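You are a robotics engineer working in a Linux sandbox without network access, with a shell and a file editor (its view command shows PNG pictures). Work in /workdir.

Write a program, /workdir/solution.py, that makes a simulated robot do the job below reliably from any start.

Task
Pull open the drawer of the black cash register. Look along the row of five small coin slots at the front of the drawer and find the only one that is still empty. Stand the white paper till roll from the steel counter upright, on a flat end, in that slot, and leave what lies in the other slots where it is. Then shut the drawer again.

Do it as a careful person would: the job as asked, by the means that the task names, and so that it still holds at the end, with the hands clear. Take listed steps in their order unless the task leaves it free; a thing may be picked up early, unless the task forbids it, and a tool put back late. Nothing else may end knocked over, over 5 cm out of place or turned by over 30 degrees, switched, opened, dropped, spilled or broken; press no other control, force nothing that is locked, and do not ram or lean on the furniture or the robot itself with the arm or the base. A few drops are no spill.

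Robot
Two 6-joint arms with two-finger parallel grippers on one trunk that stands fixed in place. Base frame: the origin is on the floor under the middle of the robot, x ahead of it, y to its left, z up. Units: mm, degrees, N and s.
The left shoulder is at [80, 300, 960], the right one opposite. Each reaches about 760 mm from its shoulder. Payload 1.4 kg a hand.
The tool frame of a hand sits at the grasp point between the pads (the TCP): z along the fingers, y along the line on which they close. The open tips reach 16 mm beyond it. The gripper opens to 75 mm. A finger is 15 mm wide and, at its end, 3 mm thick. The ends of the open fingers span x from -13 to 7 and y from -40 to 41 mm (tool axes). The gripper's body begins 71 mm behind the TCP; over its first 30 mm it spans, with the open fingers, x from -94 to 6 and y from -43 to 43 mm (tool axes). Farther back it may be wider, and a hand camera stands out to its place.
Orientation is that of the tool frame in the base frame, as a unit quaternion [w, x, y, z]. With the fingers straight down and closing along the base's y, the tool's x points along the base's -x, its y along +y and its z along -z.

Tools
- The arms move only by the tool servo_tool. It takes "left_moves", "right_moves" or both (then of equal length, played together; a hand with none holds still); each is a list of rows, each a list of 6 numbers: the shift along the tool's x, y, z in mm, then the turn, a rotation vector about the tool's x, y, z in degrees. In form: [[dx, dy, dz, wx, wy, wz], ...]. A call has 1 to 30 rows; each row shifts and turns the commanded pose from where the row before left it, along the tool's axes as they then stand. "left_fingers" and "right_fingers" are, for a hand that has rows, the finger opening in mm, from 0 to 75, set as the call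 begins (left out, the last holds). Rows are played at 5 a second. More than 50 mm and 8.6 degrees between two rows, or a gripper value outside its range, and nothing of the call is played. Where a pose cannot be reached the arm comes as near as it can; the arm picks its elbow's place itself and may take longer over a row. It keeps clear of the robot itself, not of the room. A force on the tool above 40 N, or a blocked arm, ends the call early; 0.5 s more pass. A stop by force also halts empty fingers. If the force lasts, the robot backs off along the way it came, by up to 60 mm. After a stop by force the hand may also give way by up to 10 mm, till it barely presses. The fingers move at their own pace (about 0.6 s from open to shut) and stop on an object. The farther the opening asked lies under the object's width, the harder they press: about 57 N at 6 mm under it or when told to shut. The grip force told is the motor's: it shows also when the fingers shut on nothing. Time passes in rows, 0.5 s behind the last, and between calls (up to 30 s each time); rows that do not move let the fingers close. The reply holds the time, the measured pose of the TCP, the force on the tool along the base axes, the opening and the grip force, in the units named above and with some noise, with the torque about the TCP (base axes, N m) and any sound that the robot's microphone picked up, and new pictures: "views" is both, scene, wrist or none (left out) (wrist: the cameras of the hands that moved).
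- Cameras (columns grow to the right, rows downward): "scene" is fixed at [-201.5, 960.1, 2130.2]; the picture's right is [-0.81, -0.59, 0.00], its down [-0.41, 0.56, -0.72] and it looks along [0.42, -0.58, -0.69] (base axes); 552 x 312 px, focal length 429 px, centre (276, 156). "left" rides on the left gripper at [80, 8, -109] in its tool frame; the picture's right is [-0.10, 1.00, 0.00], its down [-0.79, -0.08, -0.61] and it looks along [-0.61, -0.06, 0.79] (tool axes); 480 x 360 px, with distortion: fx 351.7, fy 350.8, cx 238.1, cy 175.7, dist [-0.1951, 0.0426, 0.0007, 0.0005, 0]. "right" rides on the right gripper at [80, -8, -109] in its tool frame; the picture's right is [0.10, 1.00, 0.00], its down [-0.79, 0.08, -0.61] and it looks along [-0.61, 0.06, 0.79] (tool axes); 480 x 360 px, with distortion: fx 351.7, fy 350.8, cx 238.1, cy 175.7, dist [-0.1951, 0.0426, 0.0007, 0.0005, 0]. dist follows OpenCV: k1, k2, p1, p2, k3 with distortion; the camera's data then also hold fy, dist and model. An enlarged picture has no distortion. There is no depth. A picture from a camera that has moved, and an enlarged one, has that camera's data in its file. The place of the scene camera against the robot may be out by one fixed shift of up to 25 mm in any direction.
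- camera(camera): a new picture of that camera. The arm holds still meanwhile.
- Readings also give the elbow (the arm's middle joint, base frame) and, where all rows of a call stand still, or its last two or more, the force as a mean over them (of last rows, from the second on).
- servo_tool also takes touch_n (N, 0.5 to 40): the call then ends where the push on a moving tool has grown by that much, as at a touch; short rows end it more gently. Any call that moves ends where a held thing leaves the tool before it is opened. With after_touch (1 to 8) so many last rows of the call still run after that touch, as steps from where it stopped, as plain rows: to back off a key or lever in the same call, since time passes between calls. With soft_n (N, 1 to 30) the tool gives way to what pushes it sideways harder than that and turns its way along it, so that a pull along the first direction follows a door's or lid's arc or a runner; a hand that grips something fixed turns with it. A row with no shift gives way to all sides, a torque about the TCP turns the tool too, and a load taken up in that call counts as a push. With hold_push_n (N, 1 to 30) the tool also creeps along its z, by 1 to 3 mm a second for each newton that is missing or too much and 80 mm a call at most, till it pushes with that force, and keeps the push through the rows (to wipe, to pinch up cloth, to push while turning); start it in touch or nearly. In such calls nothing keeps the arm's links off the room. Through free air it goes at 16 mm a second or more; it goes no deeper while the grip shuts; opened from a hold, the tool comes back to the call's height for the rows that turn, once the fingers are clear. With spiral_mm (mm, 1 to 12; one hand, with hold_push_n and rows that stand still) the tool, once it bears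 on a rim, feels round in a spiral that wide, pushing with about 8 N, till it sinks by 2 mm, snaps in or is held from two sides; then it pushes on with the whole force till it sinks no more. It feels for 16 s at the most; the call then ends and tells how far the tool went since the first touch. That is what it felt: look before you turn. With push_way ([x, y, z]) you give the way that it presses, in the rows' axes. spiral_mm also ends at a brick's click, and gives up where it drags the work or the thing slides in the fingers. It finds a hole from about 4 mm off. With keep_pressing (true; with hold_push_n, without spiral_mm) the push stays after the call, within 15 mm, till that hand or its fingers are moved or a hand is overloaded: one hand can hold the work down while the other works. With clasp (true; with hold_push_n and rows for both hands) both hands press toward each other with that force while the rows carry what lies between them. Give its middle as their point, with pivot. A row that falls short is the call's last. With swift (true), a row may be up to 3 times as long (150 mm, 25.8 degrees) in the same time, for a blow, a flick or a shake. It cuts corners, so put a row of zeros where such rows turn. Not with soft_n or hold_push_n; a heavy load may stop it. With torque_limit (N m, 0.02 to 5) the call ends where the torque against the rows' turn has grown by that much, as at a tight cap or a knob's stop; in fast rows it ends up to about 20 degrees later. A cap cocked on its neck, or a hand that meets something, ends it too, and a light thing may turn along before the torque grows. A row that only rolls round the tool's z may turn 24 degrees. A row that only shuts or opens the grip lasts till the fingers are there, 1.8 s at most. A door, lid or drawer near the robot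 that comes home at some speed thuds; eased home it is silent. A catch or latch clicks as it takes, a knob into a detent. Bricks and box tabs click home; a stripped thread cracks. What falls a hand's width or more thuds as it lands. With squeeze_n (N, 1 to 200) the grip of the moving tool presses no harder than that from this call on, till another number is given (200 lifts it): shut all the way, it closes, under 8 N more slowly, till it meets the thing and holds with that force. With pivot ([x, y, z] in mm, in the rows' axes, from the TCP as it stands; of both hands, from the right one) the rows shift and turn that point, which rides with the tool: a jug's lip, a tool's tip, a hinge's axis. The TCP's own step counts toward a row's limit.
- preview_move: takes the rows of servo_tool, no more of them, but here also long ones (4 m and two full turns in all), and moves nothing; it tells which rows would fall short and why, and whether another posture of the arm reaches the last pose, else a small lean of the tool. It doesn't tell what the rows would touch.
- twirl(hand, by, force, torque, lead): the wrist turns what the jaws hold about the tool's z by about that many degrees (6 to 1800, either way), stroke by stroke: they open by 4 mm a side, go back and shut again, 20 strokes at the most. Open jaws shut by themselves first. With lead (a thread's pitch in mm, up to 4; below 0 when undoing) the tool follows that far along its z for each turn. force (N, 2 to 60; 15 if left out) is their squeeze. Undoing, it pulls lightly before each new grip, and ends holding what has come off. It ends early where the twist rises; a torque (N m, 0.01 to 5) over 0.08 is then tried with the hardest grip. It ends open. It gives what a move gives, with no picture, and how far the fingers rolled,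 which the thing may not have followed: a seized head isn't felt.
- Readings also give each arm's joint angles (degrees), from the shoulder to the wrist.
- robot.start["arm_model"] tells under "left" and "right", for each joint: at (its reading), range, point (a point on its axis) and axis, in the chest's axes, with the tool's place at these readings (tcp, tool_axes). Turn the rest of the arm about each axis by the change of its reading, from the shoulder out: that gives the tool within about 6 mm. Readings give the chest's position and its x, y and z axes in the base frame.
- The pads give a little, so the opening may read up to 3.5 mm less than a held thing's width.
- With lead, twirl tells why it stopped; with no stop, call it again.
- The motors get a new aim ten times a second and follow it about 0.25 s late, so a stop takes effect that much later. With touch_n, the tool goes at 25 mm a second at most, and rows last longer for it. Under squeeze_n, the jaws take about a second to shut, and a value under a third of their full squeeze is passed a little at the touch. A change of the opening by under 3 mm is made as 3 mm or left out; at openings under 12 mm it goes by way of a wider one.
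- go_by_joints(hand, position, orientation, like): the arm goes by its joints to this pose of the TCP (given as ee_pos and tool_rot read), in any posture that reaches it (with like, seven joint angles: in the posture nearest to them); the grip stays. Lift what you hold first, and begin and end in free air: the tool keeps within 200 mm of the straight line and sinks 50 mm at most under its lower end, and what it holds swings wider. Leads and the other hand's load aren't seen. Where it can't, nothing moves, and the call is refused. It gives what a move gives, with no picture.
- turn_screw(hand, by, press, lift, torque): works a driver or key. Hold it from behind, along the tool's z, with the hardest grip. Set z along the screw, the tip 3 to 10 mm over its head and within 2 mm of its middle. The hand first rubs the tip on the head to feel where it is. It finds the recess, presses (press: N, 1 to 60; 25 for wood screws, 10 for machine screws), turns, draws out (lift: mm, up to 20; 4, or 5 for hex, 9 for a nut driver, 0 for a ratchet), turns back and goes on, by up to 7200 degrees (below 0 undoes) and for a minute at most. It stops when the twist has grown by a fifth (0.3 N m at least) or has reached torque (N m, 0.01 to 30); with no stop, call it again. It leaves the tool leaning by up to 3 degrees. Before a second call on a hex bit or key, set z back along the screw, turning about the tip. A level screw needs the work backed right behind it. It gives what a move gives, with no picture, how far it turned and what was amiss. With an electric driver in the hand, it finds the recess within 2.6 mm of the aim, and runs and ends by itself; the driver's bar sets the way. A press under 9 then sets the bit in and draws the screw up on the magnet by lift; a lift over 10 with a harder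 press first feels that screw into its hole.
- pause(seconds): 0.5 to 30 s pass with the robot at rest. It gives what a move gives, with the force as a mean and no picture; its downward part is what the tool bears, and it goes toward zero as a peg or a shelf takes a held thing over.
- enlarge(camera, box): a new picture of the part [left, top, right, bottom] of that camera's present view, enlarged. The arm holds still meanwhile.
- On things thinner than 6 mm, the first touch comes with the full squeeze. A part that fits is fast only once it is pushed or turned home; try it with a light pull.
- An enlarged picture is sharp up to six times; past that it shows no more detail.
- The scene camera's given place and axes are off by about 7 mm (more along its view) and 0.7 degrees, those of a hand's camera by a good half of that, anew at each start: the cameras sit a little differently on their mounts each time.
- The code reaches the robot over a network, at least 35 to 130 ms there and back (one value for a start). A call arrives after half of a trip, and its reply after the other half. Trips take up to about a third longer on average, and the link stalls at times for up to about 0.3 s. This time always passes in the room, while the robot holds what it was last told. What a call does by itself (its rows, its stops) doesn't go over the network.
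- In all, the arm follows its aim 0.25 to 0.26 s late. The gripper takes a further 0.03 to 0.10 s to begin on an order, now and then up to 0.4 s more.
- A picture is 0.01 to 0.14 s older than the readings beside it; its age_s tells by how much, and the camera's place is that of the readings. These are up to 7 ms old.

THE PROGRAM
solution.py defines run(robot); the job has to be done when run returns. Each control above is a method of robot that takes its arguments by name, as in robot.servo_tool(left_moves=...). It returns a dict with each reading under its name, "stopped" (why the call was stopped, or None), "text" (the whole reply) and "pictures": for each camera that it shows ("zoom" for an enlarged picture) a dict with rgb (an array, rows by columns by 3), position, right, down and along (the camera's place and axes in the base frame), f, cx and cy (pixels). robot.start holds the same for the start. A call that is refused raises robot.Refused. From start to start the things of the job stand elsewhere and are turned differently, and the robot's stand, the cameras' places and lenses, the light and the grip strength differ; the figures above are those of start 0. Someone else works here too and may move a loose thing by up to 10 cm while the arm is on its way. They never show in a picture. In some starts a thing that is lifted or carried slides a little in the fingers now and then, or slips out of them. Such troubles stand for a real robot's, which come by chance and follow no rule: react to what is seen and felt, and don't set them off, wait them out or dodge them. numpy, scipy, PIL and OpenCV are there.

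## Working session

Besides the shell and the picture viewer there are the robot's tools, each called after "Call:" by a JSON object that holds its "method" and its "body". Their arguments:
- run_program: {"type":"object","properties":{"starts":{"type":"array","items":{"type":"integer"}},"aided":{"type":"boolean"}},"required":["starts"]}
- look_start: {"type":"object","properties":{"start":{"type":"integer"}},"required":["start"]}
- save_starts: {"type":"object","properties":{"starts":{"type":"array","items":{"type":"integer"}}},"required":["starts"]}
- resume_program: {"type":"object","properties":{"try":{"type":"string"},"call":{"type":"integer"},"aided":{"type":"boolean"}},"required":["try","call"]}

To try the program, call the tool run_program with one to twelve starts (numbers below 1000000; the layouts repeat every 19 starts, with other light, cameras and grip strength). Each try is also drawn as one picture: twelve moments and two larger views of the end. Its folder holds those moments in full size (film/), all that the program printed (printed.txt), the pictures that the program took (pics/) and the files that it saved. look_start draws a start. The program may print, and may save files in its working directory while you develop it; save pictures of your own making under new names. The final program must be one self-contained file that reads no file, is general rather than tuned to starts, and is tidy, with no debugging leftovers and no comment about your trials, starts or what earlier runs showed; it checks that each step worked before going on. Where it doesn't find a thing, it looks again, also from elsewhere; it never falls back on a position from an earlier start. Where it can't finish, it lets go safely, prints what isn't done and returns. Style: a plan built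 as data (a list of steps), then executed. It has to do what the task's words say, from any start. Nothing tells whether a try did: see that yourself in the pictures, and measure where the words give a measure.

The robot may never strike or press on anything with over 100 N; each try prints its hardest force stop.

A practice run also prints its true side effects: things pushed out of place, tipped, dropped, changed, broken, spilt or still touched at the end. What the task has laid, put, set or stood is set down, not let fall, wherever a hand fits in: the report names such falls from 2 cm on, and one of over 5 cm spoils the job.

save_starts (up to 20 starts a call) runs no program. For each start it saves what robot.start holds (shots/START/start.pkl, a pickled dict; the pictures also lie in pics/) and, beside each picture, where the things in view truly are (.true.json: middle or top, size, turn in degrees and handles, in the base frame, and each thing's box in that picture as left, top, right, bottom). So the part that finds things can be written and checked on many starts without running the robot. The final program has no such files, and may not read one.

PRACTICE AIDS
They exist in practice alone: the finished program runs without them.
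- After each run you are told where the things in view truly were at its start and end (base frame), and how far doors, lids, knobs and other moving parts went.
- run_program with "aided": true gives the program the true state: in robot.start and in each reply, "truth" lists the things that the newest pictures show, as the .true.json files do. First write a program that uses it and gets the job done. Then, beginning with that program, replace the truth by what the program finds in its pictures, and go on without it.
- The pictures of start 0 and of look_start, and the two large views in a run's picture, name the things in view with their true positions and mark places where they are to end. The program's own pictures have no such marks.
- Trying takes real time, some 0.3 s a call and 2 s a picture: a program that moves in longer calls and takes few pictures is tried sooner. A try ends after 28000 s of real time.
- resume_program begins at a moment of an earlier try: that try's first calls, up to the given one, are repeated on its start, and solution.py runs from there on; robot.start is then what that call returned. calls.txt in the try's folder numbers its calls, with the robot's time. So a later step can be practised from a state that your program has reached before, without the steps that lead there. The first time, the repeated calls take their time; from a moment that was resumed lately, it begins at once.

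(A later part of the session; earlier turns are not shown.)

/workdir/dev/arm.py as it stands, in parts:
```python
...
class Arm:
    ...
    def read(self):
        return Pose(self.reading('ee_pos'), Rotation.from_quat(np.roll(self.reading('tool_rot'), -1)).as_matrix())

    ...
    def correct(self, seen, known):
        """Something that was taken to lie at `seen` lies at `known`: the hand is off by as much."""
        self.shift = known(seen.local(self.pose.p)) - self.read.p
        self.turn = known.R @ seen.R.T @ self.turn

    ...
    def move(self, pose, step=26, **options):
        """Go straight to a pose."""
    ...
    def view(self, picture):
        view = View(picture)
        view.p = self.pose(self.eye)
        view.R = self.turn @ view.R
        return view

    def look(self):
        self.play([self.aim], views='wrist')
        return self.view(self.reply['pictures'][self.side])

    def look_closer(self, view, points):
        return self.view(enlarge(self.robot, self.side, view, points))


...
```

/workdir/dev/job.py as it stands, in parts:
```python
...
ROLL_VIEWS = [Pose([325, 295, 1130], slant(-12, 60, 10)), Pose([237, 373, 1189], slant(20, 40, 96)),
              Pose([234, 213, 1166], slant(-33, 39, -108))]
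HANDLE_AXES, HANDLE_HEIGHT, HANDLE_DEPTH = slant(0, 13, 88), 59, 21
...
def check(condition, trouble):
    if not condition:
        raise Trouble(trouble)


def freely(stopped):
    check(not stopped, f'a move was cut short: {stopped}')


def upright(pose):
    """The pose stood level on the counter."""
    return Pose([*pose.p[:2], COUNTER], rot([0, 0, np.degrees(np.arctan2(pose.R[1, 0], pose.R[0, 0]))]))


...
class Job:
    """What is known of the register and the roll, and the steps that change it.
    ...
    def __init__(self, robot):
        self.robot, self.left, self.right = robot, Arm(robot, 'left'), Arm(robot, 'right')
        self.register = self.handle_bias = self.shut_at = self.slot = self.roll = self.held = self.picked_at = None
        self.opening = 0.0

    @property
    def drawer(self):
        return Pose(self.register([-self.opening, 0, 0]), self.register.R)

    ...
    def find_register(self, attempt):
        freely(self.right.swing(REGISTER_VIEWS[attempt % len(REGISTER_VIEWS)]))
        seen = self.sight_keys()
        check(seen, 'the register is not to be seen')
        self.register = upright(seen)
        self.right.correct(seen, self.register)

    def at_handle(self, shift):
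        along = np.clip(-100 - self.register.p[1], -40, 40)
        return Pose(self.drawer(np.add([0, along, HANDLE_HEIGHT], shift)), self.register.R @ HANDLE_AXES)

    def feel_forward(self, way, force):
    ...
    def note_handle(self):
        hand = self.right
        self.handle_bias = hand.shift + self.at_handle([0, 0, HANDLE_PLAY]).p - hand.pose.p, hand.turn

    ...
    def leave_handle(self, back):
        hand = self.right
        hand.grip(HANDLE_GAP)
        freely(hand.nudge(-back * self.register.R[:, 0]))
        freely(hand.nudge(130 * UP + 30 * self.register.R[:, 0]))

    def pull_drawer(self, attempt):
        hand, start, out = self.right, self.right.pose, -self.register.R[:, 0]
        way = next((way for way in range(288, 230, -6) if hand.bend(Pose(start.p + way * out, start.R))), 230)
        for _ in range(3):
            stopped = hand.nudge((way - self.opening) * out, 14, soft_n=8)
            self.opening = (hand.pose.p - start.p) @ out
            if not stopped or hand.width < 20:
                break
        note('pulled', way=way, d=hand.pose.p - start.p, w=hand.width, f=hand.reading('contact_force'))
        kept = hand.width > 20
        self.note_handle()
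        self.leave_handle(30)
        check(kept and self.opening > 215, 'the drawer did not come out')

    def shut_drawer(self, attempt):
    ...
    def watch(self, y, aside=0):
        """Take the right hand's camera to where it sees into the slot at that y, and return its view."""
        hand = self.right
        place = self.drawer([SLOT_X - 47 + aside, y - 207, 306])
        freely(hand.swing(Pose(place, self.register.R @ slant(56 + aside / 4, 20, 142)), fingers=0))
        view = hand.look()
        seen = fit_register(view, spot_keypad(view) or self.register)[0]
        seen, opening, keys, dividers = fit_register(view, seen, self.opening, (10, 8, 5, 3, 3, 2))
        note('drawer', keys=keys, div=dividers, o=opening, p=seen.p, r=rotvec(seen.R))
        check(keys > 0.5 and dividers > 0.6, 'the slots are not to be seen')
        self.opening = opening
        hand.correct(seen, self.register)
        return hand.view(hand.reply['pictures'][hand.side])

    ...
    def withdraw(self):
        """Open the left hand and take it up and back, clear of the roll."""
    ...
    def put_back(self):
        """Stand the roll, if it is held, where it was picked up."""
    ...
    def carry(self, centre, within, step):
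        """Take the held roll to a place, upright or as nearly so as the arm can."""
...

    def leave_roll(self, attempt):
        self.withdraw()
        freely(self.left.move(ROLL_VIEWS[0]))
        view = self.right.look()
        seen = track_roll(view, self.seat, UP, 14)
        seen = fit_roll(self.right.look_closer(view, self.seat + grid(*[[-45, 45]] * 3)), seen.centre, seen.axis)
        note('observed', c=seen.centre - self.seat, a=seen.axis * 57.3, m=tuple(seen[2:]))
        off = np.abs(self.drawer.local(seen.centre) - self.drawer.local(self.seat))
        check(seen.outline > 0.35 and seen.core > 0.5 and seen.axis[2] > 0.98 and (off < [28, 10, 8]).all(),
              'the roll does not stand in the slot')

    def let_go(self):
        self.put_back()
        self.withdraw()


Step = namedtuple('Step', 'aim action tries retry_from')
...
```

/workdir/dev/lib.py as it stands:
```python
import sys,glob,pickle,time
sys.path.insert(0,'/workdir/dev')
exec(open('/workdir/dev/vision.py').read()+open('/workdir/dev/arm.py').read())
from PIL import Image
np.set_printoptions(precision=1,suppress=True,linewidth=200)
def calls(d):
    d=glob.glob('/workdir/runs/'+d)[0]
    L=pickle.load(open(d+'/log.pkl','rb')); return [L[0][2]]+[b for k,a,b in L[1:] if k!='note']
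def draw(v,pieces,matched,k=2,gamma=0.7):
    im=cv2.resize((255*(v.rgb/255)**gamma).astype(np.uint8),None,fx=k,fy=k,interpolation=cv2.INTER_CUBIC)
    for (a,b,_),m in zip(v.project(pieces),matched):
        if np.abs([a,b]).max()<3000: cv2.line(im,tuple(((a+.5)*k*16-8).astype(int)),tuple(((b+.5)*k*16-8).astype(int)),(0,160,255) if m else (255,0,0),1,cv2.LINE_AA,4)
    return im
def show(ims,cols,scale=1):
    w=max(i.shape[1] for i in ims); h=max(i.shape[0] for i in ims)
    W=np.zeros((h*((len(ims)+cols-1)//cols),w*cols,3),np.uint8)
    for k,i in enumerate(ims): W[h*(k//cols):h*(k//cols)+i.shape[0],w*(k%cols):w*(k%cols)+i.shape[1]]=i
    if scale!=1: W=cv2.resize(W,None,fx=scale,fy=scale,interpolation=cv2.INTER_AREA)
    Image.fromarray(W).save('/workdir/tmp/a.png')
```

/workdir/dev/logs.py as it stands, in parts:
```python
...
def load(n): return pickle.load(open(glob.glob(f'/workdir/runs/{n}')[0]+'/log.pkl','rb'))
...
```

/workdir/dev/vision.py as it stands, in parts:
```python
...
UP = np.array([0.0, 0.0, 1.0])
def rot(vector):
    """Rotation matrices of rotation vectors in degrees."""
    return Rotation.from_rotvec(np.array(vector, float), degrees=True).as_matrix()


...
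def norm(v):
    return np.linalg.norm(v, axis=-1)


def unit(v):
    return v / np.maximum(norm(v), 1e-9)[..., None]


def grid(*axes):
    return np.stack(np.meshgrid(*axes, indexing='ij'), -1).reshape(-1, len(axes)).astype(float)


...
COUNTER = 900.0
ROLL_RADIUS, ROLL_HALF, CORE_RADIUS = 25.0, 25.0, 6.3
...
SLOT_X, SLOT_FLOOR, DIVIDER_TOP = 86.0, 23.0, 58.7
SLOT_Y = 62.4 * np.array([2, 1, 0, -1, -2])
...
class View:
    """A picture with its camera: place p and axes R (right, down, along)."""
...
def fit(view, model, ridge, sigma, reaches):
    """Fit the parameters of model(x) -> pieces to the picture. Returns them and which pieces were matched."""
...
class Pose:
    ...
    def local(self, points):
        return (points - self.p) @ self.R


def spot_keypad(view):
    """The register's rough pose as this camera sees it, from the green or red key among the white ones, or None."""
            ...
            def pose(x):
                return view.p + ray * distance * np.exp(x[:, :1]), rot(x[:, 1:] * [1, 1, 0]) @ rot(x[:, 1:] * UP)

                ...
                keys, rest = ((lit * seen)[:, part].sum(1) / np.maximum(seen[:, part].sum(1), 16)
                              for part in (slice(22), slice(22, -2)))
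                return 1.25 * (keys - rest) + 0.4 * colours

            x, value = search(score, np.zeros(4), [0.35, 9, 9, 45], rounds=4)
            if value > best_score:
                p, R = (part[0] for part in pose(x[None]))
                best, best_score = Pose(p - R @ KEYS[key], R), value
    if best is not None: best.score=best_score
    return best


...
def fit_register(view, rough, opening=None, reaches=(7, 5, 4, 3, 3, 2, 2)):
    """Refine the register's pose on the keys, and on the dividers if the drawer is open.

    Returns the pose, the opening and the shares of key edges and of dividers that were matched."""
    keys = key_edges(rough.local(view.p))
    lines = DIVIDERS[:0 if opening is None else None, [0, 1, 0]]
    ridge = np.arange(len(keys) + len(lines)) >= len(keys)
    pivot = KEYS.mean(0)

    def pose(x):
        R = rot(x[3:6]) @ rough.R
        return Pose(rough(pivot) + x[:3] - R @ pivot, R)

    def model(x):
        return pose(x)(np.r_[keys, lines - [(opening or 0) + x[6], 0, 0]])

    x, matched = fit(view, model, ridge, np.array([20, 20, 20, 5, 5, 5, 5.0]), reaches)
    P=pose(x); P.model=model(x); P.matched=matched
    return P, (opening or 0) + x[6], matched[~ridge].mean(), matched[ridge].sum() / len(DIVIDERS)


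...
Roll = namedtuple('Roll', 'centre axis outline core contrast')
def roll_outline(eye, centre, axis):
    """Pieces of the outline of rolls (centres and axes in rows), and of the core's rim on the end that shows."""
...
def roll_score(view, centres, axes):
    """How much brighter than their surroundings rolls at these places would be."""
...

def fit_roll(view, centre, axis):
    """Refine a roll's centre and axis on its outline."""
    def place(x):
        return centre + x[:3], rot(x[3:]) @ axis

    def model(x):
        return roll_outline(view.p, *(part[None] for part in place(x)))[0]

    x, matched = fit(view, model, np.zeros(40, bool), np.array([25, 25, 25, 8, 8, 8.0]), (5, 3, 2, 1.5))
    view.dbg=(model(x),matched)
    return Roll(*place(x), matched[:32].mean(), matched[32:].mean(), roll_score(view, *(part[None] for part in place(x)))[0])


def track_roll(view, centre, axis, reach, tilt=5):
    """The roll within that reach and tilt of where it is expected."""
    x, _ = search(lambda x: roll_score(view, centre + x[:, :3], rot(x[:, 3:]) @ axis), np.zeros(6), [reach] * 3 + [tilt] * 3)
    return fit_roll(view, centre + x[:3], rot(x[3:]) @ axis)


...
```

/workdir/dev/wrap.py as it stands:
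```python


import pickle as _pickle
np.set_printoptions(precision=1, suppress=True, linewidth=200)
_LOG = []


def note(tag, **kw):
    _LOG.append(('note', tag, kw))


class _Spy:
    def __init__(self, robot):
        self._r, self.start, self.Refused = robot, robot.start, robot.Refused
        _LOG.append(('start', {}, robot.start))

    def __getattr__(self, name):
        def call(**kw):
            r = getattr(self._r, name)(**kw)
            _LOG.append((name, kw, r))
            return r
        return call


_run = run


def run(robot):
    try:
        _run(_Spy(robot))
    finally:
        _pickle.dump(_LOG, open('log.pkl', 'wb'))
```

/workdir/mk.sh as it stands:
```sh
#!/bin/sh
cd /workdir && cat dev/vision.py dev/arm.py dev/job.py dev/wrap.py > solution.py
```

View /workdir/tmp/a.png

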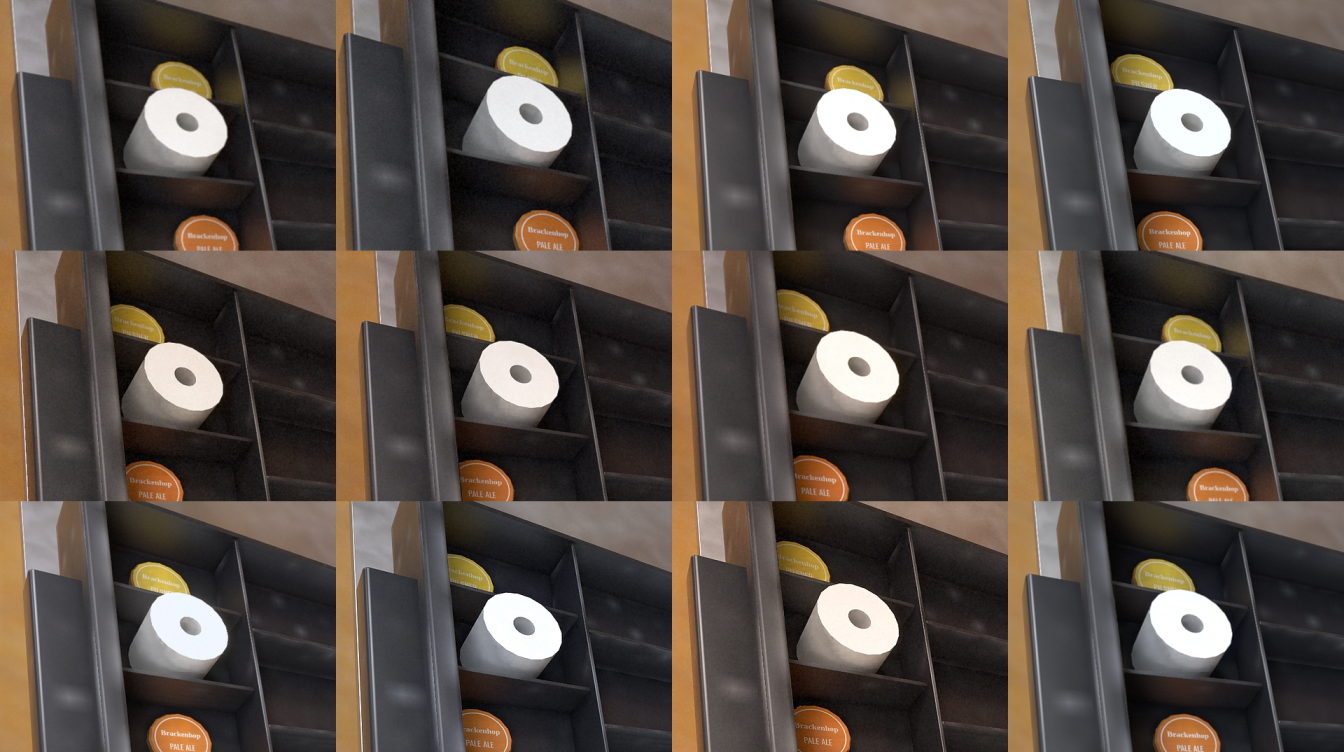

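```bash
cd /workdir && python3 - <<'E'
s=open('dev/vision.py').read()
a=s.index("def fit_roll("); b=s.index("def track_roll(")
s=s[:a]+'''def fit_roll(view, centre, axis, above=-np.inf):
    """Refine a roll's centre and axis on the part of its outline that is above that height."""
    def place(x):
        return (centre + x[:3])[None], (rot(x[3:]) @ axis)[None]

    shown = np.flatnonzero(roll_outline(view.p, *place(np.zeros(6)))[0, :, 0, 2] > above)
    x, matched = fit(view, lambda x: roll_outline(view.p, *place(x))[0, shown], np.zeros(len(shown), bool),
                     np.array([25, 25, 25, 8, 8, 8.0]), (5, 3, 2, 1.5))
    return Roll(place(x)[0][0], place(x)[1][0], matched[shown < 32].mean(), matched[shown >= 32].sum() / 8,
                roll_score(view, *place(x))[0])


'''+s[b:]
s=s.replace("    if best is not None: best.score=best_score\n","")
s=s.replace("""    P=pose(x); P.model=model(x); P.matched=matched
    return P, (opening""","    return pose(x), (opening")
open('dev/vision.py','w').write(s)
E
cat > dev/t7.py <<'E'
exec(open('/workdir/dev/lib.py').read())
ims=[]
for d in sorted(glob.glob('runs/021*')):
    L=pickle.load(open(d+'/log.pkl','rb'))
    for i,(k,a,b) in enumerate(L):
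        if k=='note' and a=='observed' and 'd' not in b: z=L[i-1][2]; w=L[i-2][2]
    v=View(w['pictures']['right']); vz=View(z['pictures']['zoom'])
    seen=spot_keypad(v); seen=fit_register(v,seen)[0]
    dr=[t for t in w['truth'] if 'drawer' in t['name']][0]; ro=[t for t in w['truth'] if 'roll' in t['name']][0]
    seen,o,_,_=fit_register(v,seen,dr['now'],(10,8,5,3,3,2))
    for q in (v,vz): q.p=seen.local(q.p); q.R=seen.R.T@q.R
    seat=np.array([SLOT_X-2-o,SLOT_Y[1],48])
    true=np.array(ro['centre'])-[dr['centre'][0]-169+SLOT_X-2,dr['centre'][1]+62.4,948]
    t=track_roll(v,seat,UP,14)
    out=[]
    for ab in (-np.inf,40,55):
        f=fit_roll(vz,t.centre,UP,ab); out.append(f"{f.centre-seat-true} tilt {np.degrees(np.arccos(f.axis[2])):.0f} {f.outline:.2f} {f.core:.2f}")
    print(d[-3:],t.centre-seat-true,' | '.join(out))
E
python3 dev/t7.py
```

```text
100 [ 0.  -0.8  0.9] [ 1.  -0.2 -0.7] tilt 1 0.59 1.00 | [ 1.2  0.1 -1. ] tilt 1 0.89 1.00 | [ 1.2 -0.1 -0.8] tilt 1 1.00 1.00
101 [ 1.9  0.8 -2.5] [ 1.8 -0.5 -1.8] tilt 1 0.56 0.75 | [ 1.9 -0.4 -1.9] tilt 1 0.88 0.75 | [ 2.2 -0.2 -2.1] tilt 1 1.00 0.75
102 [ 0.5  0.6 -2. ] [ 0.6 -0.4 -1.5] tilt 1 0.66 0.75 | [ 0.6 -0.4 -1.5] tilt 1 0.94 0.75 | [ 1.  -0.2 -1.9] tilt 1 1.00 0.88
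103 [ 2.   2.6 -3.6] [ 1.7  0.8 -2.3] tilt 1 0.56 0.62 | [ 1.8  0.9 -2.4] tilt 1 0.94 0.50 | [ 1.8  0.7 -2.2] tilt 1 1.00 0.62
104 [ 2.6  3.4 -5.3] [ 2.   1.2 -3.6] tilt 1 0.50 0.62 | [ 2.1  1.3 -3.6] tilt 2 0.88 0.75 | [ 2.3  1.4 -3.9] tilt 2 1.00 0.75
105 [ 1.8  1.4 -2.4] [ 2.3  1.2 -3.1] tilt 1 0.56 0.50 | [ 2.3  1.  -3. ] tilt 1 0.88 0.50 | [ 2.5  1.5 -3.4] tilt 1 1.00 0.50
106 [ 2.3  1.8 -3.7] [ 2.2  0.1 -2.5] tilt 1 0.50 0.75 | [ 2.2  0.1 -2.5] tilt 1 0.81 0.88 | [ 2.4  0.3 -2.7] tilt 1 0.92 0.75
107 [-0.2 -0.7  0.9] [ 1.   0.4 -1.3] tilt 1 0.62 1.00 | [ 1.1  0.4 -1.3] tilt 1 0.89 0.88 | [ 1.   0.2 -1.1] tilt 1 1.00 0.88
108 [ 2.1  1.4 -2.8] [ 1.7 -0.3 -1.7] tilt 1 0.72 0.75 | [ 1.6 -0.5 -1.4] tilt 1 1.00 0.62 | [ 1.9 -0.4 -1.6] tilt 2 1.00 0.62
109 [ 3.5  3.4 -5.2] [ 2.9  1.3 -3.5] tilt 1 0.59 0.50 | [ 3.   1.4 -3.7] tilt 1 1.00 0.50 | [ 3.1  1.8 -4. ] tilt 1 1.00 0.50
110 [ 3.3  2.4 -4.4] [ 3.3  1.4 -4. ] tilt 1 0.56 0.50 | [ 3.3  1.3 -3.8] tilt 1 0.94 0.50 | [ 3.3  1.5 -4. ] tilt 1 1.00 0.62
111 [ 1.2  1.9 -3.4] [ 0.8 -0.6 -1.2] tilt 1 0.59 1.00 | [ 0.8 -0.6 -1.1] tilt 1 0.94 1.00 | [ 1.1 -0.5 -1.5] tilt 1 1.00 1.00
```

```bash
cd /workdir && python3 - <<'E'
s=open('dev/job.py').read()
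a=s.index("    def leave_roll(self"); b=s.index("    def let_go(self")
s=s[:a]+'''    def roll_stands(self):
        """Whether the right hand's camera sees the roll upright on the floor of the slot."""
        view = self.right.look()
        seen = track_roll(view, self.seat, UP, 14)
        closer = self.right.look_closer(view, self.seat + grid(*[[-45, 45]] * 3))
        seen = fit_roll(closer, seen.centre, UP, above=COUNTER + DIVIDER_TOP - 4)
        note('observed', c=seen.centre - self.seat, a=seen.axis * 57.3, m=tuple(seen[2:]))
        off = np.abs((seen.centre - self.seat) @ self.register.R)
        return seen.outline > 0.65 and seen.core > 0.2 and seen.axis[2] > 0.98 and (off < [30, 12, 10]).all()

    def leave_roll(self, attempt):
        self.withdraw()
        freely(self.left.move(ROLL_VIEWS[0]))
        check(self.roll_stands(), 'the roll does not stand in the slot')

'''+s[b:]
s=s.replace('''        along = np.clip(-100 - self.register.p[1], -40, 40)
        return Pose(self.drawer(np.add([0, along, HANDLE_HEIGHT], shift)), self.register.R @ HANDLE_AXES)
''','''        return Pose(self.drawer(np.add([0, self.along, HANDLE_HEIGHT], shift)), self.register.R @ HANDLE_AXES)
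''')
s=s.replace('''        self.right.correct(seen, self.register)

    def at_handle''','''        self.right.correct(seen, self.register)
        self.along = np.clip(-100 - self.register.p[1], -40, 40)

    def at_handle''')
s=s.replace('''        kept = hand.width > 20
        self.note_handle()
        self.leave_handle(30)
        check(kept and self.opening > 215, 'the drawer did not come out')
''','''        opened = hand.width > 20 and self.opening > 215
        if opened:
            # The runners' direction and the hand's own readings place the register better than a camera does.
            turn = rot(np.degrees(np.cross(out, unit(hand.pose.p - start.p))) * UP)
            place = self.shut_at + turn @ (self.register.p - start.p)
            self.register, hand.turn = upright(Pose(place, turn @ self.register.R)), turn @ hand.turn
        self.note_handle()
        hand.shift = self.handle_bias[0]
        self.leave_handle(30)
        check(opened, 'the drawer did not come out')
''')
s=s.replace("self.opening = 0.0\n\n    @property","self.opening = self.along = 0.0\n\n    @property")
s=s.replace("""        view = hand.look()
        note('between', r=tuple(fit_roll(view, self.roll, UP)), exp=self.roll)
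""","""        note('between', r=tuple(fit_roll(hand.look(), self.roll, UP)), exp=self.roll)
""")
open('dev/job.py','w').write(s)
E
./mk.sh; python3 -c "
for s in (2,18,0,1,3,4): print(s, s+19*6, s+19*20)"
```

```text
2 116 382
18 132 398
0 114 380
1 115 381
3 117 383
4 118 384
```

Call:
{"method": "run_program", "body": {"starts": [116,132,114,115,117,118,388,1003], "aided": true}}

```text
start 116: the program ran to its end; ended at 131 s after 59 calls; force stops 0; side effects: none; picture: runs/022_start116/film.png
truly, at the start (base frame, mm): cash register cash drawer middle [875.0, -100.0, 936.0], slid to 0.0 (shut 0.0, open 300.0); till roll middle [518.0, 290.0, 925.0], turned 67.0 degrees
truly, at the end (base frame, mm): cash register cash drawer middle [875.0, -100.0, 936.0], slid to -0.0 (shut 0.0, open 300.0); till roll middle [791.0, -36.0, 948.0], turned 32.0 degrees; beer token middle [769.0, -100.0, 926.0], turned 0.0 degrees; cash register one key middle [850.0, -75.0, 1061.0], slid to -0.0 (shut 0.0, open 2.0); cash register cash key middle [827.0, -219.0, 1054.0], slid to -0.0 (shut 0.0, open 2.0); cash register five key middle [873.0, -99.0, 1068.0], slid to -0.0 (shut 0.0, open 2.0); beer token middle [769.0, 25.0, 926.0], turned 0.0 degrees; cash register void key middle [896.0, -219.0, 1076.0], slid to -0.0 (shut 0.0, open 2.0)
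truly, parts that move: cash register cash drawer slides from 0 (shut) to 300 (open) mm: 0 at the start, 0 to 286 on the way, -0 at the end; cash register cash key slides from 0 (shut) to 2 (open) mm: -0 at the start, -0 to -0 on the way, -0 at the end; cash register one key slides from 0 (shut) to 2 (open) mm: -0 at the start, -0 to -0 on the way, -0 at the end; cash register five key slides from 0 (shut) to 2 (open) mm: -0 at the start, -0 to -0 on the way, -0 at the end; cash register void key slides from 0 (shut) to 2 (open) mm: -0 at the start, -0 to -0 on the way, -0 at the end
The roll stands in the empty slot and the drawer is shut.

start 132: the program ran to its end; ended at 167 s after 78 calls; force stops 0; side effects: none; picture: runs/022_start132/film.png
truly, at the start (base frame, mm): cash register cash drawer middle [875.0, -100.0, 936.0], slid to 0.0 (shut 0.0, open 300.0); till roll middle [605.0, 196.0, 925.0], turned -151.0 degrees; second cash register coin slot top [792.0, -38.0, 923.0], turned -90.0 degrees
truly, at the end (base frame, mm): cash register cash drawer middle [875.0, -100.0, 936.0], slid to -0.0 (shut 0.0, open 300.0); till roll middle [791.0, -37.0, 948.0], turned -176.0 degrees; second cash register coin slot top [793.0, -38.0, 923.0], turned -90.0 degrees; beer token middle [770.0, -100.0, 926.0], turned 0.0 degrees; cash register one key middle [850.0, -75.0, 1061.0], slid to -0.0 (shut 0.0, open 2.0); cash register cash key middle [827.0, -219.0, 1054.0], slid to -0.0 (shut 0.0, open 2.0); cash register five key middle [873.0, -99.0, 1068.0], slid to -0.0 (shut 0.0, open 2.0); beer token middle [770.0, 25.0, 926.0], turned 0.0 degrees; cash register void key middle [896.0, -219.0, 1076.0], slid to -0.0 (shut 0.0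, open 2.0)
truly, parts that move: cash register cash drawer slides from 0 (shut) to 300 (open) mm: 0 at the start, 0 to 287.3 on the way, -0 at the end; cash register cash key slides from 0 (shut) to 2 (open) mm: -0 at the start, -0 to -0 on the way, -0 at the end; cash register one key slides from 0 (shut) to 2 (open) mm: -0 at the start, -0 to -0 on the way, -0 at the end; cash register five key slides from 0 (shut) to 2 (open) mm: -0 at the start, -0 to -0 on the way, -0 at the end; cash register void key slides from 0 (shut) to 2 (open) mm: -0 at the start, -0 to -0 on the way, -0 at the end
pick up the roll: the roll slipped out of the fingers
The roll stands in the empty slot and the drawer is shut.

start 114: the program ran to its end; ended at 134 s after 59 calls; force stops 0; side effects: none; picture: runs/022_start114/film.png
truly, at the start (base frame, mm): cash register cash drawer middle [875.0, -50.0, 936.0], slid to 0.0 (shut 0.0, open 300.0); till roll middle [551.0, 361.0, 925.0], turned 143.0 degrees
truly, at the end (base frame, mm): cash register cash drawer middle [875.0, -50.0, 936.0], slid to 0.0 (shut 0.0, open 300.0); till roll middle [788.0, 13.0, 948.0], turned 112.0 degrees; cash register cash key middle [827.0, -169.0, 1054.0], slid to -0.0 (shut 0.0, open 2.0); beer token middle [775.0, -50.0, 926.0], turned 0.0 degrees; cash register one key middle [850.0, -25.0, 1061.0], slid to -0.0 (shut 0.0, open 2.0); cash register five key middle [873.0, -49.0, 1068.0], slid to -0.0 (shut 0.0, open 2.0); beer token middle [775.0, 75.0, 926.0], turned 0.0 degrees; cash register void key middle [896.0, -169.0, 1076.0], slid to -0.0 (shut 0.0, open 2.0)
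truly, parts that move: cash register cash drawer slides from 0 (shut) to 300 (open) mm: 0 at the start, 0 to 288 on the way, 0 at the end; cash register cash key slides from 0 (shut) to 2 (open) mm: -0 at the start, -0 to -0 on the way, -0 at the end; cash register one key slides from 0 (shut) to 2 (open) mm: -0 at the start, -0 to -0 on the way, -0 at the end; cash register five key slides from 0 (shut) to 2 (open) mm: -0 at the start, -0 to -0 on the way, -0 at the end; cash register void key slides from 0 (shut) to 2 (open) mm: -0 at the start, -0 to -0 on the way, -0 at the end
The roll stands in the empty slot and the drawer is shut.

start 115: the program ran to its end; ended at 131 s after 60 calls; force stops 0; side effects: none; picture: runs/022_start115/film.png
truly, at the start (base frame, mm): cash register cash drawer middle [825.0, -100.0, 936.0], slid to -0.0 (shut 0.0, open 300.0); till roll middle [611.0, 147.0, 925.0], turned -56.0 degrees
truly, at the end (base frame, mm): cash register cash drawer middle [825.0, -100.0, 936.0], slid to -0.0 (shut 0.0, open 300.0); till roll middle [741.0, -38.0, 948.0], turned -75.0 degrees; cash register one key middle [800.0, -75.0, 1061.0], slid to -0.0 (shut 0.0, open 2.0); cash register cash key middle [777.0, -219.0, 1054.0], slid to -0.0 (shut 0.0, open 2.0); cash register five key middle [823.0, -99.0, 1068.0], slid to -0.0 (shut 0.0, open 2.0); beer token middle [766.0, -100.0, 926.0], turned 0.0 degrees; beer token middle [766.0, 25.0, 926.0], turned 0.0 degrees; cash register void key middle [846.0, -219.0, 1076.0], slid to -0.0 (shut 0.0, open 2.0)
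truly, parts that move: cash register cash drawer slides from 0 (shut) to 300 (open) mm: -0 at the start, -0 to 290.8 on the way, -0 at the end; cash register one key slides from 0 (shut) to 2 (open) mm: -0 at the start, -0 to -0 on the way, -0 at the end; cash register five key slides from 0 (shut) to 2 (open) mm: -0 at the start, -0 to -0 on the way, -0 at the end; cash register cash key slides from 0 (shut) to 2 (open) mm: -0 at the start, -0 to -0 on the way, -0 at the end; cash register void key slides from 0 (shut) to 2 (open) mm: -0 at the start, -0 to -0 on the way, -0 at the end
The roll stands in the empty slot and the drawer is shut.

start 117: the program ran to its end; ended at 137 s after 57 calls; force stops 0; side effects: till roll tipped; picture: runs/022_start117/film.png
truly, at the start (base frame, mm): cash register cash drawer middle [875.0, -150.0, 936.0], slid to 0.0 (shut 0.0, open 300.0); till roll middle [666.0, 126.0, 925.0], turned -39.0 degrees
truly, at the end (base frame, mm): cash register cash drawer middle [584.0, -150.0, 936.0], slid to 290.8 (shut 0.0, open 300.0); till roll middle [514.0, -26.0, 969.0], turned -41.0 degrees; second cash register coin slot top [502.0, -88.0, 923.0], turned -90.0 degrees; beer token middle [514.0, -275.0, 926.0], turned 0.0 degrees; beer token middle [514.0, -212.0, 926.0], turned 0.0 degrees; beer token middle [514.0, -150.0, 926.0], turned 0.0 degrees; beer token middle [514.0, -25.0, 926.0], turned 0.0 degrees; cash register cash key middle [827.0, -269.0, 1054.0], slid to -0.0 (shut 0.0, open 2.0); cash register one key middle [850.0, -125.0, 1061.0], slid to -0.0 (shut 0.0, open 2.0); cash register void key middle [896.0, -269.0, 1076.0], slid to -0.0 (shut 0.0, open 2.0); cash register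 five key middle [873.0, -149.0, 1068.0], slid to -0.0 (shut 0.0, open 2.0)
truly, parts that move: cash register cash drawer slides from 0 (shut) to 300 (open) mm: 0 at the start, 0 to 290.8 on the way, 290.8 at the end; cash register cash key slides from 0 (shut) to 2 (open) mm: -0 at the start, -0 to -0 on the way, -0 at the end; cash register one key slides from 0 (shut) to 2 (open) mm: -0 at the start, -0 to -0 on the way, -0 at the end; cash register five key slides from 0 (shut) to 2 (open) mm: -0 at the start, -0 to -0 on the way, -0 at the end; cash register void key slides from 0 (shut) to 2 (open) mm: -0 at the start, -0 to -0 on the way, -0 at the end
bring the roll over the slot: the roll slipped out of the fingers
bring the roll over the slot: the roll slipped out of the fingers
find the roll: the roll lies
find the roll: the roll lies
Not done: find the roll; pick up the roll; bring the roll over the slot; lower the roll into the slot; leave the roll standing; shut the drawer

start 118: the program ran to its end; ended at 162 s after 77 calls; force stops 0; side effects: none; picture: runs/022_start118/film.png
truly, at the start (base frame, mm): cash register cash drawer middle [925.0, -50.0, 936.0], slid to 0.0 (shut 0.0, open 300.0); till roll middle [642.0, 190.0, 925.0], turned -19.0 degrees
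truly, at the end (base frame, mm): cash register cash drawer middle [925.0, -50.0, 936.0], slid to 0.0 (shut 0.0, open 300.0); till roll middle [841.0, 14.0, 948.0], turned -41.0 degrees; cash register cash key middle [877.0, -169.0, 1054.0], slid to -0.0 (shut 0.0, open 2.0); cash register one key middle [900.0, -25.0, 1061.0], slid to -0.0 (shut 0.0, open 2.0); cash register five key middle [923.0, -49.0, 1068.0], slid to -0.0 (shut 0.0, open 2.0); beer token middle [864.0, -50.0, 926.0], turned 0.0 degrees; cash register void key middle [946.0, -169.0, 1076.0], slid to -0.0 (shut 0.0, open 2.0); beer token middle [864.0, 75.0, 926.0], turned 0.0 degrees
truly, parts that move: cash register cash drawer slides from 0 (shut) to 300 (open) mm: 0 at the start, 0 to 286.2 on the way, 0 at the end; cash register cash key slides from 0 (shut) to 2 (open) mm: -0 at the start, -0 to -0 on the way, -0 at the end; cash register one key slides from 0 (shut) to 2 (open) mm: -0 at the start, -0 to -0 on the way, -0 at the end; cash register five key slides from 0 (shut) to 2 (open) mm: -0 at the start, -0 to -0 on the way, -0 at the end; cash register void key slides from 0 (shut) to 2 (open) mm: -0 at the start, -0 to -0 on the way, -0 at the end
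The roll stands in the empty slot and the drawer is shut.

start 388: the program ran to its end; ended at 136 s after 63 calls; force stops 0; side effects: none; picture: runs/022_start388/film.png
truly, at the start (base frame, mm): cash register cash drawer middle [875.0, -150.0, 936.0], slid to 0.0 (shut 0.0, open 300.0); till roll middle [572.0, 174.0, 925.0], turned -144.0 degrees
truly, at the end (base frame, mm): cash register cash drawer middle [875.0, -150.0, 936.0], slid to 0.1 (shut 0.0, open 300.0); till roll middle [792.0, -86.0, 948.0], turned -165.0 degrees; cash register one key middle [850.0, -125.0, 1061.0], slid to -0.0 (shut 0.0, open 2.0); beer token middle [779.0, -150.0, 926.0], turned 0.0 degrees; beer token middle [779.0, -25.0, 926.0], turned 0.0 degrees; cash register five key middle [873.0, -149.0, 1068.0], slid to -0.0 (shut 0.0, open 2.0); cash register cash key middle [827.0, -269.0, 1054.0], slid to -0.0 (shut 0.0, open 2.0); cash register void key middle [896.0, -269.0, 1076.0], slid to -0.0 (shut 0.0, open 2.0)
truly, parts that move: cash register cash drawer slides from 0 (shut) to 300 (open) mm: 0 at the start, 0 to 289.5 on the way, 0.1 at the end; cash register cash key slides from 0 (shut) to 2 (open) mm: -0 at the start, -0 to -0 on the way, -0 at the end; cash register one key slides from 0 (shut) to 2 (open) mm: -0 at the start, -0 to -0 on the way, -0 at the end; cash register five key slides from 0 (shut) to 2 (open) mm: -0 at the start, -0 to -0 on the way, -0 at the end; cash register void key slides from 0 (shut) to 2 (open) mm: -0 at the start, -0 to -0 on the way, -0 at the end
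The roll stands in the empty slot and the drawer is shut.

start 1003: the program ran to its end; ended at 131 s after 59 calls; force stops 0; side effects: none; picture: runs/022_start1003/film.png
truly, at the start (base frame, mm): cash register cash drawer middle [875.0, -100.0, 936.0], slid to 0.0 (shut 0.0, open 300.0); till roll middle [631.0, 282.0, 925.0], turned 0.0 degrees
truly, at the end (base frame, mm): cash register cash drawer middle [875.0, -100.0, 936.0], slid to -0.0 (shut 0.0, open 300.0); till roll middle [790.0, -38.0, 948.0], turned -33.0 degrees; beer token middle [771.0, -100.0, 926.0], turned 0.0 degrees; cash register one key middle [850.0, -75.0, 1061.0], slid to -0.0 (shut 0.0, open 2.0); cash register cash key middle [827.0, -219.0, 1054.0], slid to -0.0 (shut 0.0, open 2.0); cash register five key middle [873.0, -99.0, 1068.0], slid to -0.0 (shut 0.0, open 2.0); beer token middle [771.0, 25.0, 926.0], turned 0.0 degrees; cash register void key middle [896.0, -219.0, 1076.0], slid to -0.0 (shut 0.0, open 2.0)
truly, parts that move: cash register cash drawer slides from 0 (shut) to 300 (open) mm: 0 at the start, 0 to 291 on the way, -0 at the end; cash register cash key slides from 0 (shut) to 2 (open) mm: -0 at the start, -0 to -0 on the way, -0 at the end; cash register one key slides from 0 (shut) to 2 (open) mm: -0 at the start, -0 to -0 on the way, -0 at the end; cash register five key slides from 0 (shut) to 2 (open) mm: -0 at the start, -0 to -0 on the way, -0 at the end; cash register void key slides from 0 (shut) to 2 (open) mm: -0 at the start, -0 to -0 on the way, -0 at the end
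The roll stands in the empty slot and the drawer is shut.
```

```bash
cd /workdir && python3 dev/sum.py '022*'
```

```text
start1003 T-1,61 G28,65 C43/101 p44 o(13,9,-4|3) o(0,1,-1|1) o(-0,-1,1|0) F(1,1,-2|0.92,0.88) G28,65 S14c1
start114 T-0,58 G28,64 C39/117 p44 o(11,4,-3|1) o(-0,0,-1|1) o(0,0,-1|0) F(0,3,-3|1.00,0.75) G28,65 S14c0
start115 T-1,59 G28,63 C44/130 p44 o(-3,1,-3|1) o(-2,-1,-1|0) o(-0,0,1|0) F(3,1,-2|1.00,0.50) G28,65 S14c0
start116 T2,60 G28,65 C40/99 p44 o(-6,-3,-1|2) o(-1,-2,-1|0) o(-0,0,0|1) F(2,1,-0|1.00,1.00) G28,65 S14c-0
start117 T2,60 G28,65 C52/152 p33 
   stop[32] stopped in row 7 (left hand): the held thing left the tool; the commanded pose is now the 
   
   !![32] bring the roll over the slot: the roll slipped out of the fingers
   p41 
   stop[48] stopped in row 10 (left hand): the held thing left the tool; the commanded pose is now the
   
   !![48] bring the roll over the slot: the roll slipped out of the fingers
   
   !![55] find the roll: the roll lies
   
   !![57] find the roll: the roll lies
  
start118 T-28,58 T12,69 G43,72 T1,58 G28,65 C43/146 p44 o(-8,0,-2|2) o(-1,-2,-0|1) o(-0,0,-0|0) F(3,2,-3|1.00,0.88) G28,64 S14c-2
start132 T-0,59 G28,64 C37/93 p44 
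   stop[31] stopped in row 7 (left hand): the held thing left the tool; the commanded pose is now the 
   
   !![31] pick up the roll: the roll slipped out of the fingers
   p44 o(3,-1,-4|1) o(-2,-2,-1|1) o(0,1,1|1) F(3,3,-4|1.00,0.62) G28,65 
   stop[74] stopped in row 26 (right hand): the arm was blocked (hand on something outside); the comma
   S14c-0
start388 T-7,60 G28,64 C51/138 p44 o(8,11,-2|3) o(1,1,-2|1) o(-1,-1,1|1) F(3,2,-1|1.00,1.00) G28,64 S14c0
```

```bash
cd /workdir && cat > dev/slips.py <<'E'
exec(open('/workdir/dev/lib.py').read())
for p in sys.argv[1:]:
  for d in sorted(glob.glob('/workdir/runs/'+p)):
    try: L=pickle.load(open(d+'/log.pkl','rb'))
    except Exception: continue
    C=[(k,a,b) for k,a,b in L if k!='note']; g=None; way=0
    for n,(k,a,b) in enumerate(C):
        if k!='servo_tool': continue
        if a.get('left_fingers')==0 and b['left_opening']>40: g=(b['time_s'],np.array(b['left_ee_pos'])); way=0; last=g[1]
        elif g and 'left_moves' in a:
            way+=norm(np.array(b['left_ee_pos'])-last); last=np.array(b['left_ee_pos'])
            if 'left the tool' in (b['stopped'] or '') or (b['left_opening']<40 and 'left_fingers' not in a):
                nxt=next(([t for t in c[2].get('truth') or [] if 'roll' in t['name']] for c in C[n+1:] if c[2].get('pictures') and any('roll' in t['name'] for t in c[2].get('truth') or [])),[None])[0]
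                print(d[14:],n,'dt %.1f'%(b['time_s']-g[0]),'moved',last-g[1],'way %.0f'%way,'at',last,'w',b['left_opening'],'rows',len(a['left_moves']),(b['stopped'] or '')[:18],'->',nxt and (nxt['centre'],nxt['tilt']),[l for l in b['text'].split('\n') if 'heard' in l]); g=None
E
python3 dev/slips.py '01[6-9]*' '02*'; python3 dev/notes.py -c -ogrip,shut '022_start132' | tail -12 | cut -c1-200; python3 dev/notes.py -c -ogrip,touch,keys '022_start118' | sed -n 8,30p | cut -c1-200
```

```text
018_start8 30 dt 2.0 moved [-3.4  0.4 24.5] way 25 at [571.2 171.8 978.9] w 0.0 rows 4 stopped in row 4 ( -> ([565.0, 176.0, 925.0], 0) []
021_start103 31 dt 2.6 moved [-8.5  4.5 18.7] way 21 at [563.9 174.8 974.8] w 0.0 rows 7 stopped in row 7 ( -> ([561.0, 173.0, 925.0], 0) []
022_start117 32 dt 4.6 moved [-83.9  -3.2  94.4] way 128 at [ 590.5  126.3 1025. ] w 0.0 rows 9 stopped in row 7 ( -> ([619.0, 119.0, 925.0], 0) []
022_start117 48 dt 7.4 moved [-114.8 -146.9  106.5] way 275 at [ 512.9  -24.9 1037.1] w 0.0 rows 15 stopped in row 10  -> ([514.0, -26.0, 969.0], 54) []
022_start132 31 dt 2.2 moved [-6.3  1.1 24.2] way 25 at [602.3 195.7 968.4] w 0.0 rows 7 stopped in row 7 ( -> ([595.0, 195.0, 925.0], 0) []
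69 right 22 142.2 [414.9, -104.3, 1072.1] [2.0, 1.2, 1.1] 53.4 [38, -19, 0, 140, -15, 126, 97] 
70 right 7 144.2 [394.7, -109.2, 994.6] [0.6, -1.2, 1.7] 53.4 [40, -13, 0, 156, -35, 129, 99] 
71 right 9 146.6 [393.4, -107.9, 950.3] [0.1, 0.6, 2.7] 53.4 [41, 0, 0, 161, -55, 130, 99] 
72 right 11 149.4 [429.7, -105.3, 956.9] [-3.3, -0.2, 2.1] 53.4 [36, 6, 0, 155, -56, 125, 97] 
73 right 4 150.9 [430.8, -104.8, 957.1] [-1.8, -1.2, -0.1] 27.5 [36, 6, 0, 155, -57, 124, 98] 
  [73] grip w=27.50 p=[ 5.1 -3.6 64.8] 
74 right 26 157.3 [676.1, -105.4, 958.8] [0.0, 0.5, 0.4] 27.5 [18, 43, 0, 96, -37, 107, 94] stopped in row 26 (right hand): the arm was blocked (hand on something
75 right 19 160.2 [713.8, -105.5, 958.9] [-1.2, 0.8, 0.4] 26.9 [17, 50, 0, 84, -34, 106, 94] stopped in row 12 (right hand): the force on the tool changed by as mu
  [75] shut click=True f=14 p=[-0.1  0.4  0.5] w=26.90 
76 right 4 161.8 [713.3, -105.2, 956.6] [-2.0, -0.3, 0.0] 53.8 [17, 50, 0, 84, -33, 106, 94] 
77 right 9 164.2 [613.3, -107.4, 955.6] [4.3, 1.6, -1.8] 53.8 [21, 33, 0, 115, -46, 109, 94] 
78 right 10 166.8 [646.7, -105.4, 1088.6] [-0.3, 0.1, -2.9] 53.8 [19, 25, 0, 94, -18, 108, 94] 
7 right 20 20.5 [630.8, -63.7, 1122.3] [-0.9, -0.4, 1.3] 54.1 [25, 24, 0, 84, -4, 115, 94] 
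8 right 1 21.3 [630.8, -63.8, 1122.2] [0.0, -0.7, 1.1] 54.1 [25, 24, 0, 84, -4, 115, 94] 
  [9] keys share=0.65 p=[762.  -34.2 914.4] r=[ 3.3 -2.2 -0.6] 
10 right 10 24.5 [680.2, -90.2, 972.0] [-5.3, -1.2, 1.0] 54.1 [20, 44, 0, 93, -36, 110, 96] 
11 right 6 26.3 [705.7, -90.5, 975.3] [-5.8, -0.9, 1.3] 54.1 [19, 48, 0, 85, -32, 108, 95] 
12 right 4 27.7 [703.9, -92.1, 966.5] [0.0, 0.6, 1.5] 54.1 [19, 48, 0, 86, -33, 108, 96] 
13 right 4 29.1 [705.1, -89.9, 970.1] [-0.4, 0.7, -1.3] 54.1 [19, 48, 0, 85, -32, 108, 95] 
14 right 5 30.7 [720.5, -91.6, 974.6] [-6.0, -1.8, 2.0] 54.1 [18, 51, 0, 80, -30, 108, 96] 
15 right 4 32.3 [719.8, -90.4, 972.3] [-0.2, -0.5, 1.7] 54.1 [18, 51, 0, 80, -30, 108, 96] 
16 right 21 33.5 [720.8, -90.7, 969.7] [2.5, 0.8, -0.5] 54.1 [18, 51, 0, 79, -29, 108, 96] stopped in row 3 (right hand): the force on the tool changed by as muc
17 right 20 34.7 [721.9, -91.7, 970.0] [1.6, 0.7, -0.5] 54.1 [18, 51, 0, 79, -29, 108, 96] stopped in row 3 (right hand): the force on the tool changed by as muc
  [17] touch p=[-27.9 -40.5  57.7] rise=0 
18 right 6 36.5 [678.8, -91.6, 972.4] [4.2, 1.8, -1.6] 54.1 [20, 43, 0, 94, -35, 109, 96] 
19 right 6 38.3 [704.8, -91.0, 985.7] [-6.0, -1.9, 0.1] 54.1 [19, 46, 0, 85, -31, 108, 96] 
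20 right 4 39.7 [705.0, -91.9, 977.8] [-3.7, -1.4, 0.9] 54.1 [19, 47, 0, 85, -31, 108, 96] 
21 right 5 41.3 [719.7, -89.5, 982.0] [-6.0, -1.5, 1.2] 54.1 [18, 50, 0, 79, -29, 108, 95] 
22 right 21 45.0 [761.0, -90.0, 979.6] [3.5, 1.9, -0.7] 54.1 [17, 60, 0, 61, -21, 106, 95] stopped in row 16 (right hand): the force on the tool changed by as mu
23 right 9 46.1 [761.6, -90.4, 981.0] [1.7, 1.0, 0.2] 54.1 [17, 60, 0, 61, -20, 106, 95] stopped in row 3 (right hand): the force on the tool changed by as muc
  [23] touch p=[ 11.8 -38.6  68.7] rise=8 
24 right 4 47.7 [762.0, -89.7, 983.8] [-1.8, -1.5, -0.2] 43.2 [17, 60, 0, 61, -21, 106, 96] 
  [24] grip w=43.20 p=[ 12.2 -37.9  71.5] 
25 right 4 49.3 [761.9, -89.7, 983.3] [0.4, -1.1, -0.4] 54.4 [17, 60, 0, 61, -21, 106, 96] 
26 right 10 51.9 [679.1, -91.3, 962.4] [6.0, 0.6, -2.2] 54.4 [20, 44, 0, 94, -35, 109, 96] 
```

View /workdir/runs/022_start117/film.png

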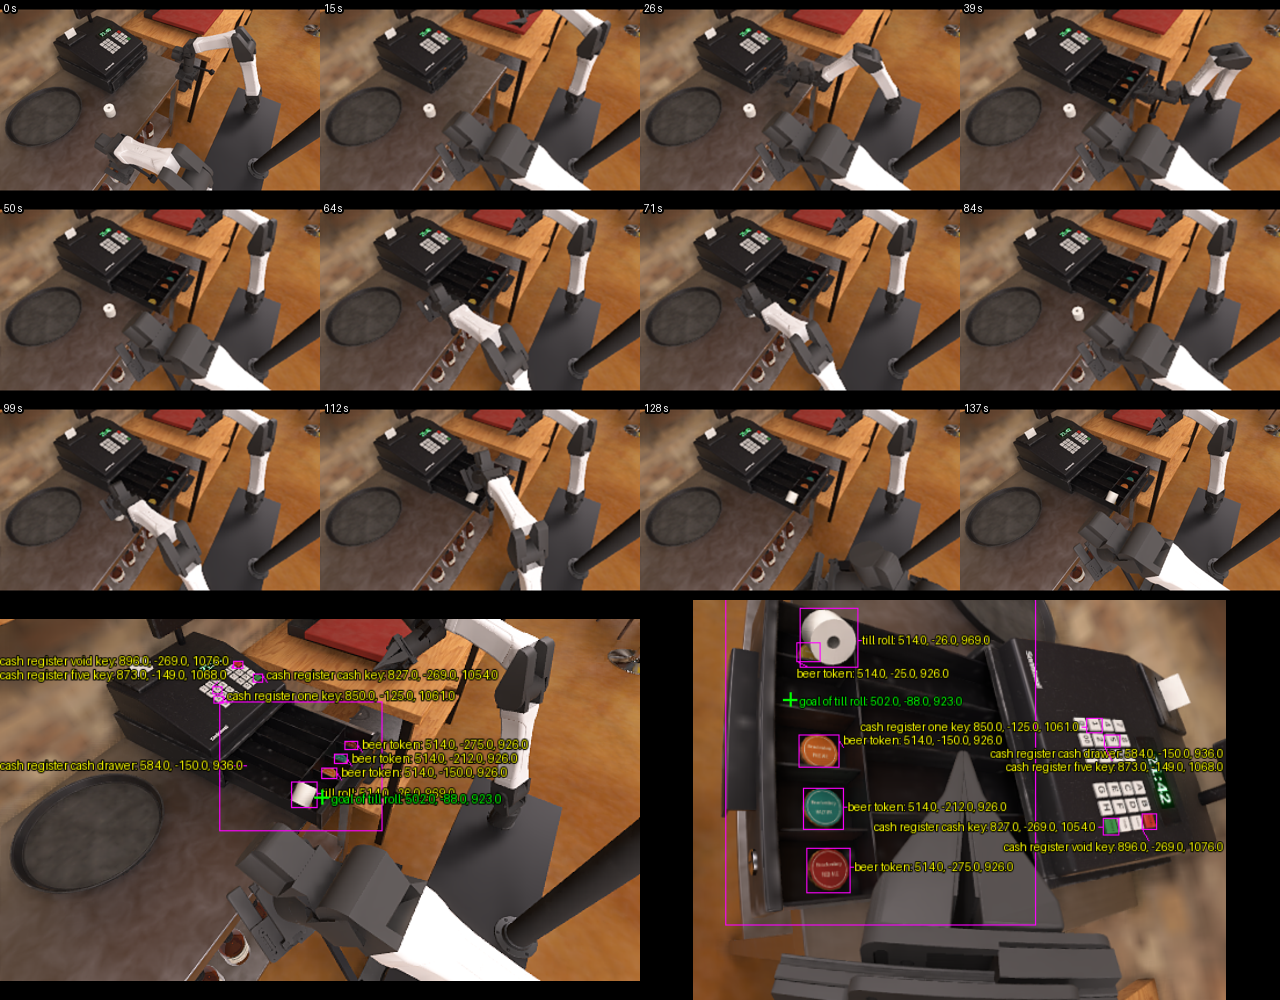

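```bash
cd /workdir && cat > dev/diag1.py <<'E'

GRASP = np.array([0, 0, ROLL_HALF - 20])
def _tour(self, attempt):
    seat = self.seat
    base = np.array([(self.roll[0] + min(self.roll[0], seat[0])) / 2, self.roll[1], seat[2] + 77])
    self.left.look()
    for p in (base, base + [0, 80, 0], base + [-30, 150, 0], base + [0, 80, 0], base, base + [0, 100, 0], base + [0, 0, -40], base):
        self.carry(p, np.inf, 20)
        self.left.look()
    self.put_back(); self.withdraw()
PLAN = PLAN[:7] + [Step('tour', _tour, 3, Job.find_roll)]
E
cat dev/vision.py dev/arm.py dev/job.py dev/diag1.py dev/wrap.py > solution.py
cat > dev/inhand.py <<'E'
exec(open('/workdir/dev/lib.py').read())
for p in sys.argv[1:]:
  for d in sorted(glob.glob('/workdir/runs/'+p)):
    L=pickle.load(open(d+'/log.pkl','rb')); C=[(k,a,b) for k,a,b in L if k!='note']; print(d[14:]); g=None
    for n,(k,a,b) in enumerate(C):
        if k!='servo_tool': continue
        if a.get('left_fingers')==0: g=b['time_s']
        if a.get('left_fingers',0)>0: g=None
        r=[t for t in b.get('truth') or [] if 'roll' in t['name']]
        if g and r and b.get('pictures'): print('  ',n,'t %.1f'%(b['time_s']-g),np.array(r[0]['centre'])-b['left_ee_pos'],'tilt',r[0]['tilt'],'w',b['left_opening'],b['left_grip_force'])
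E
```

```text
(no output)
```

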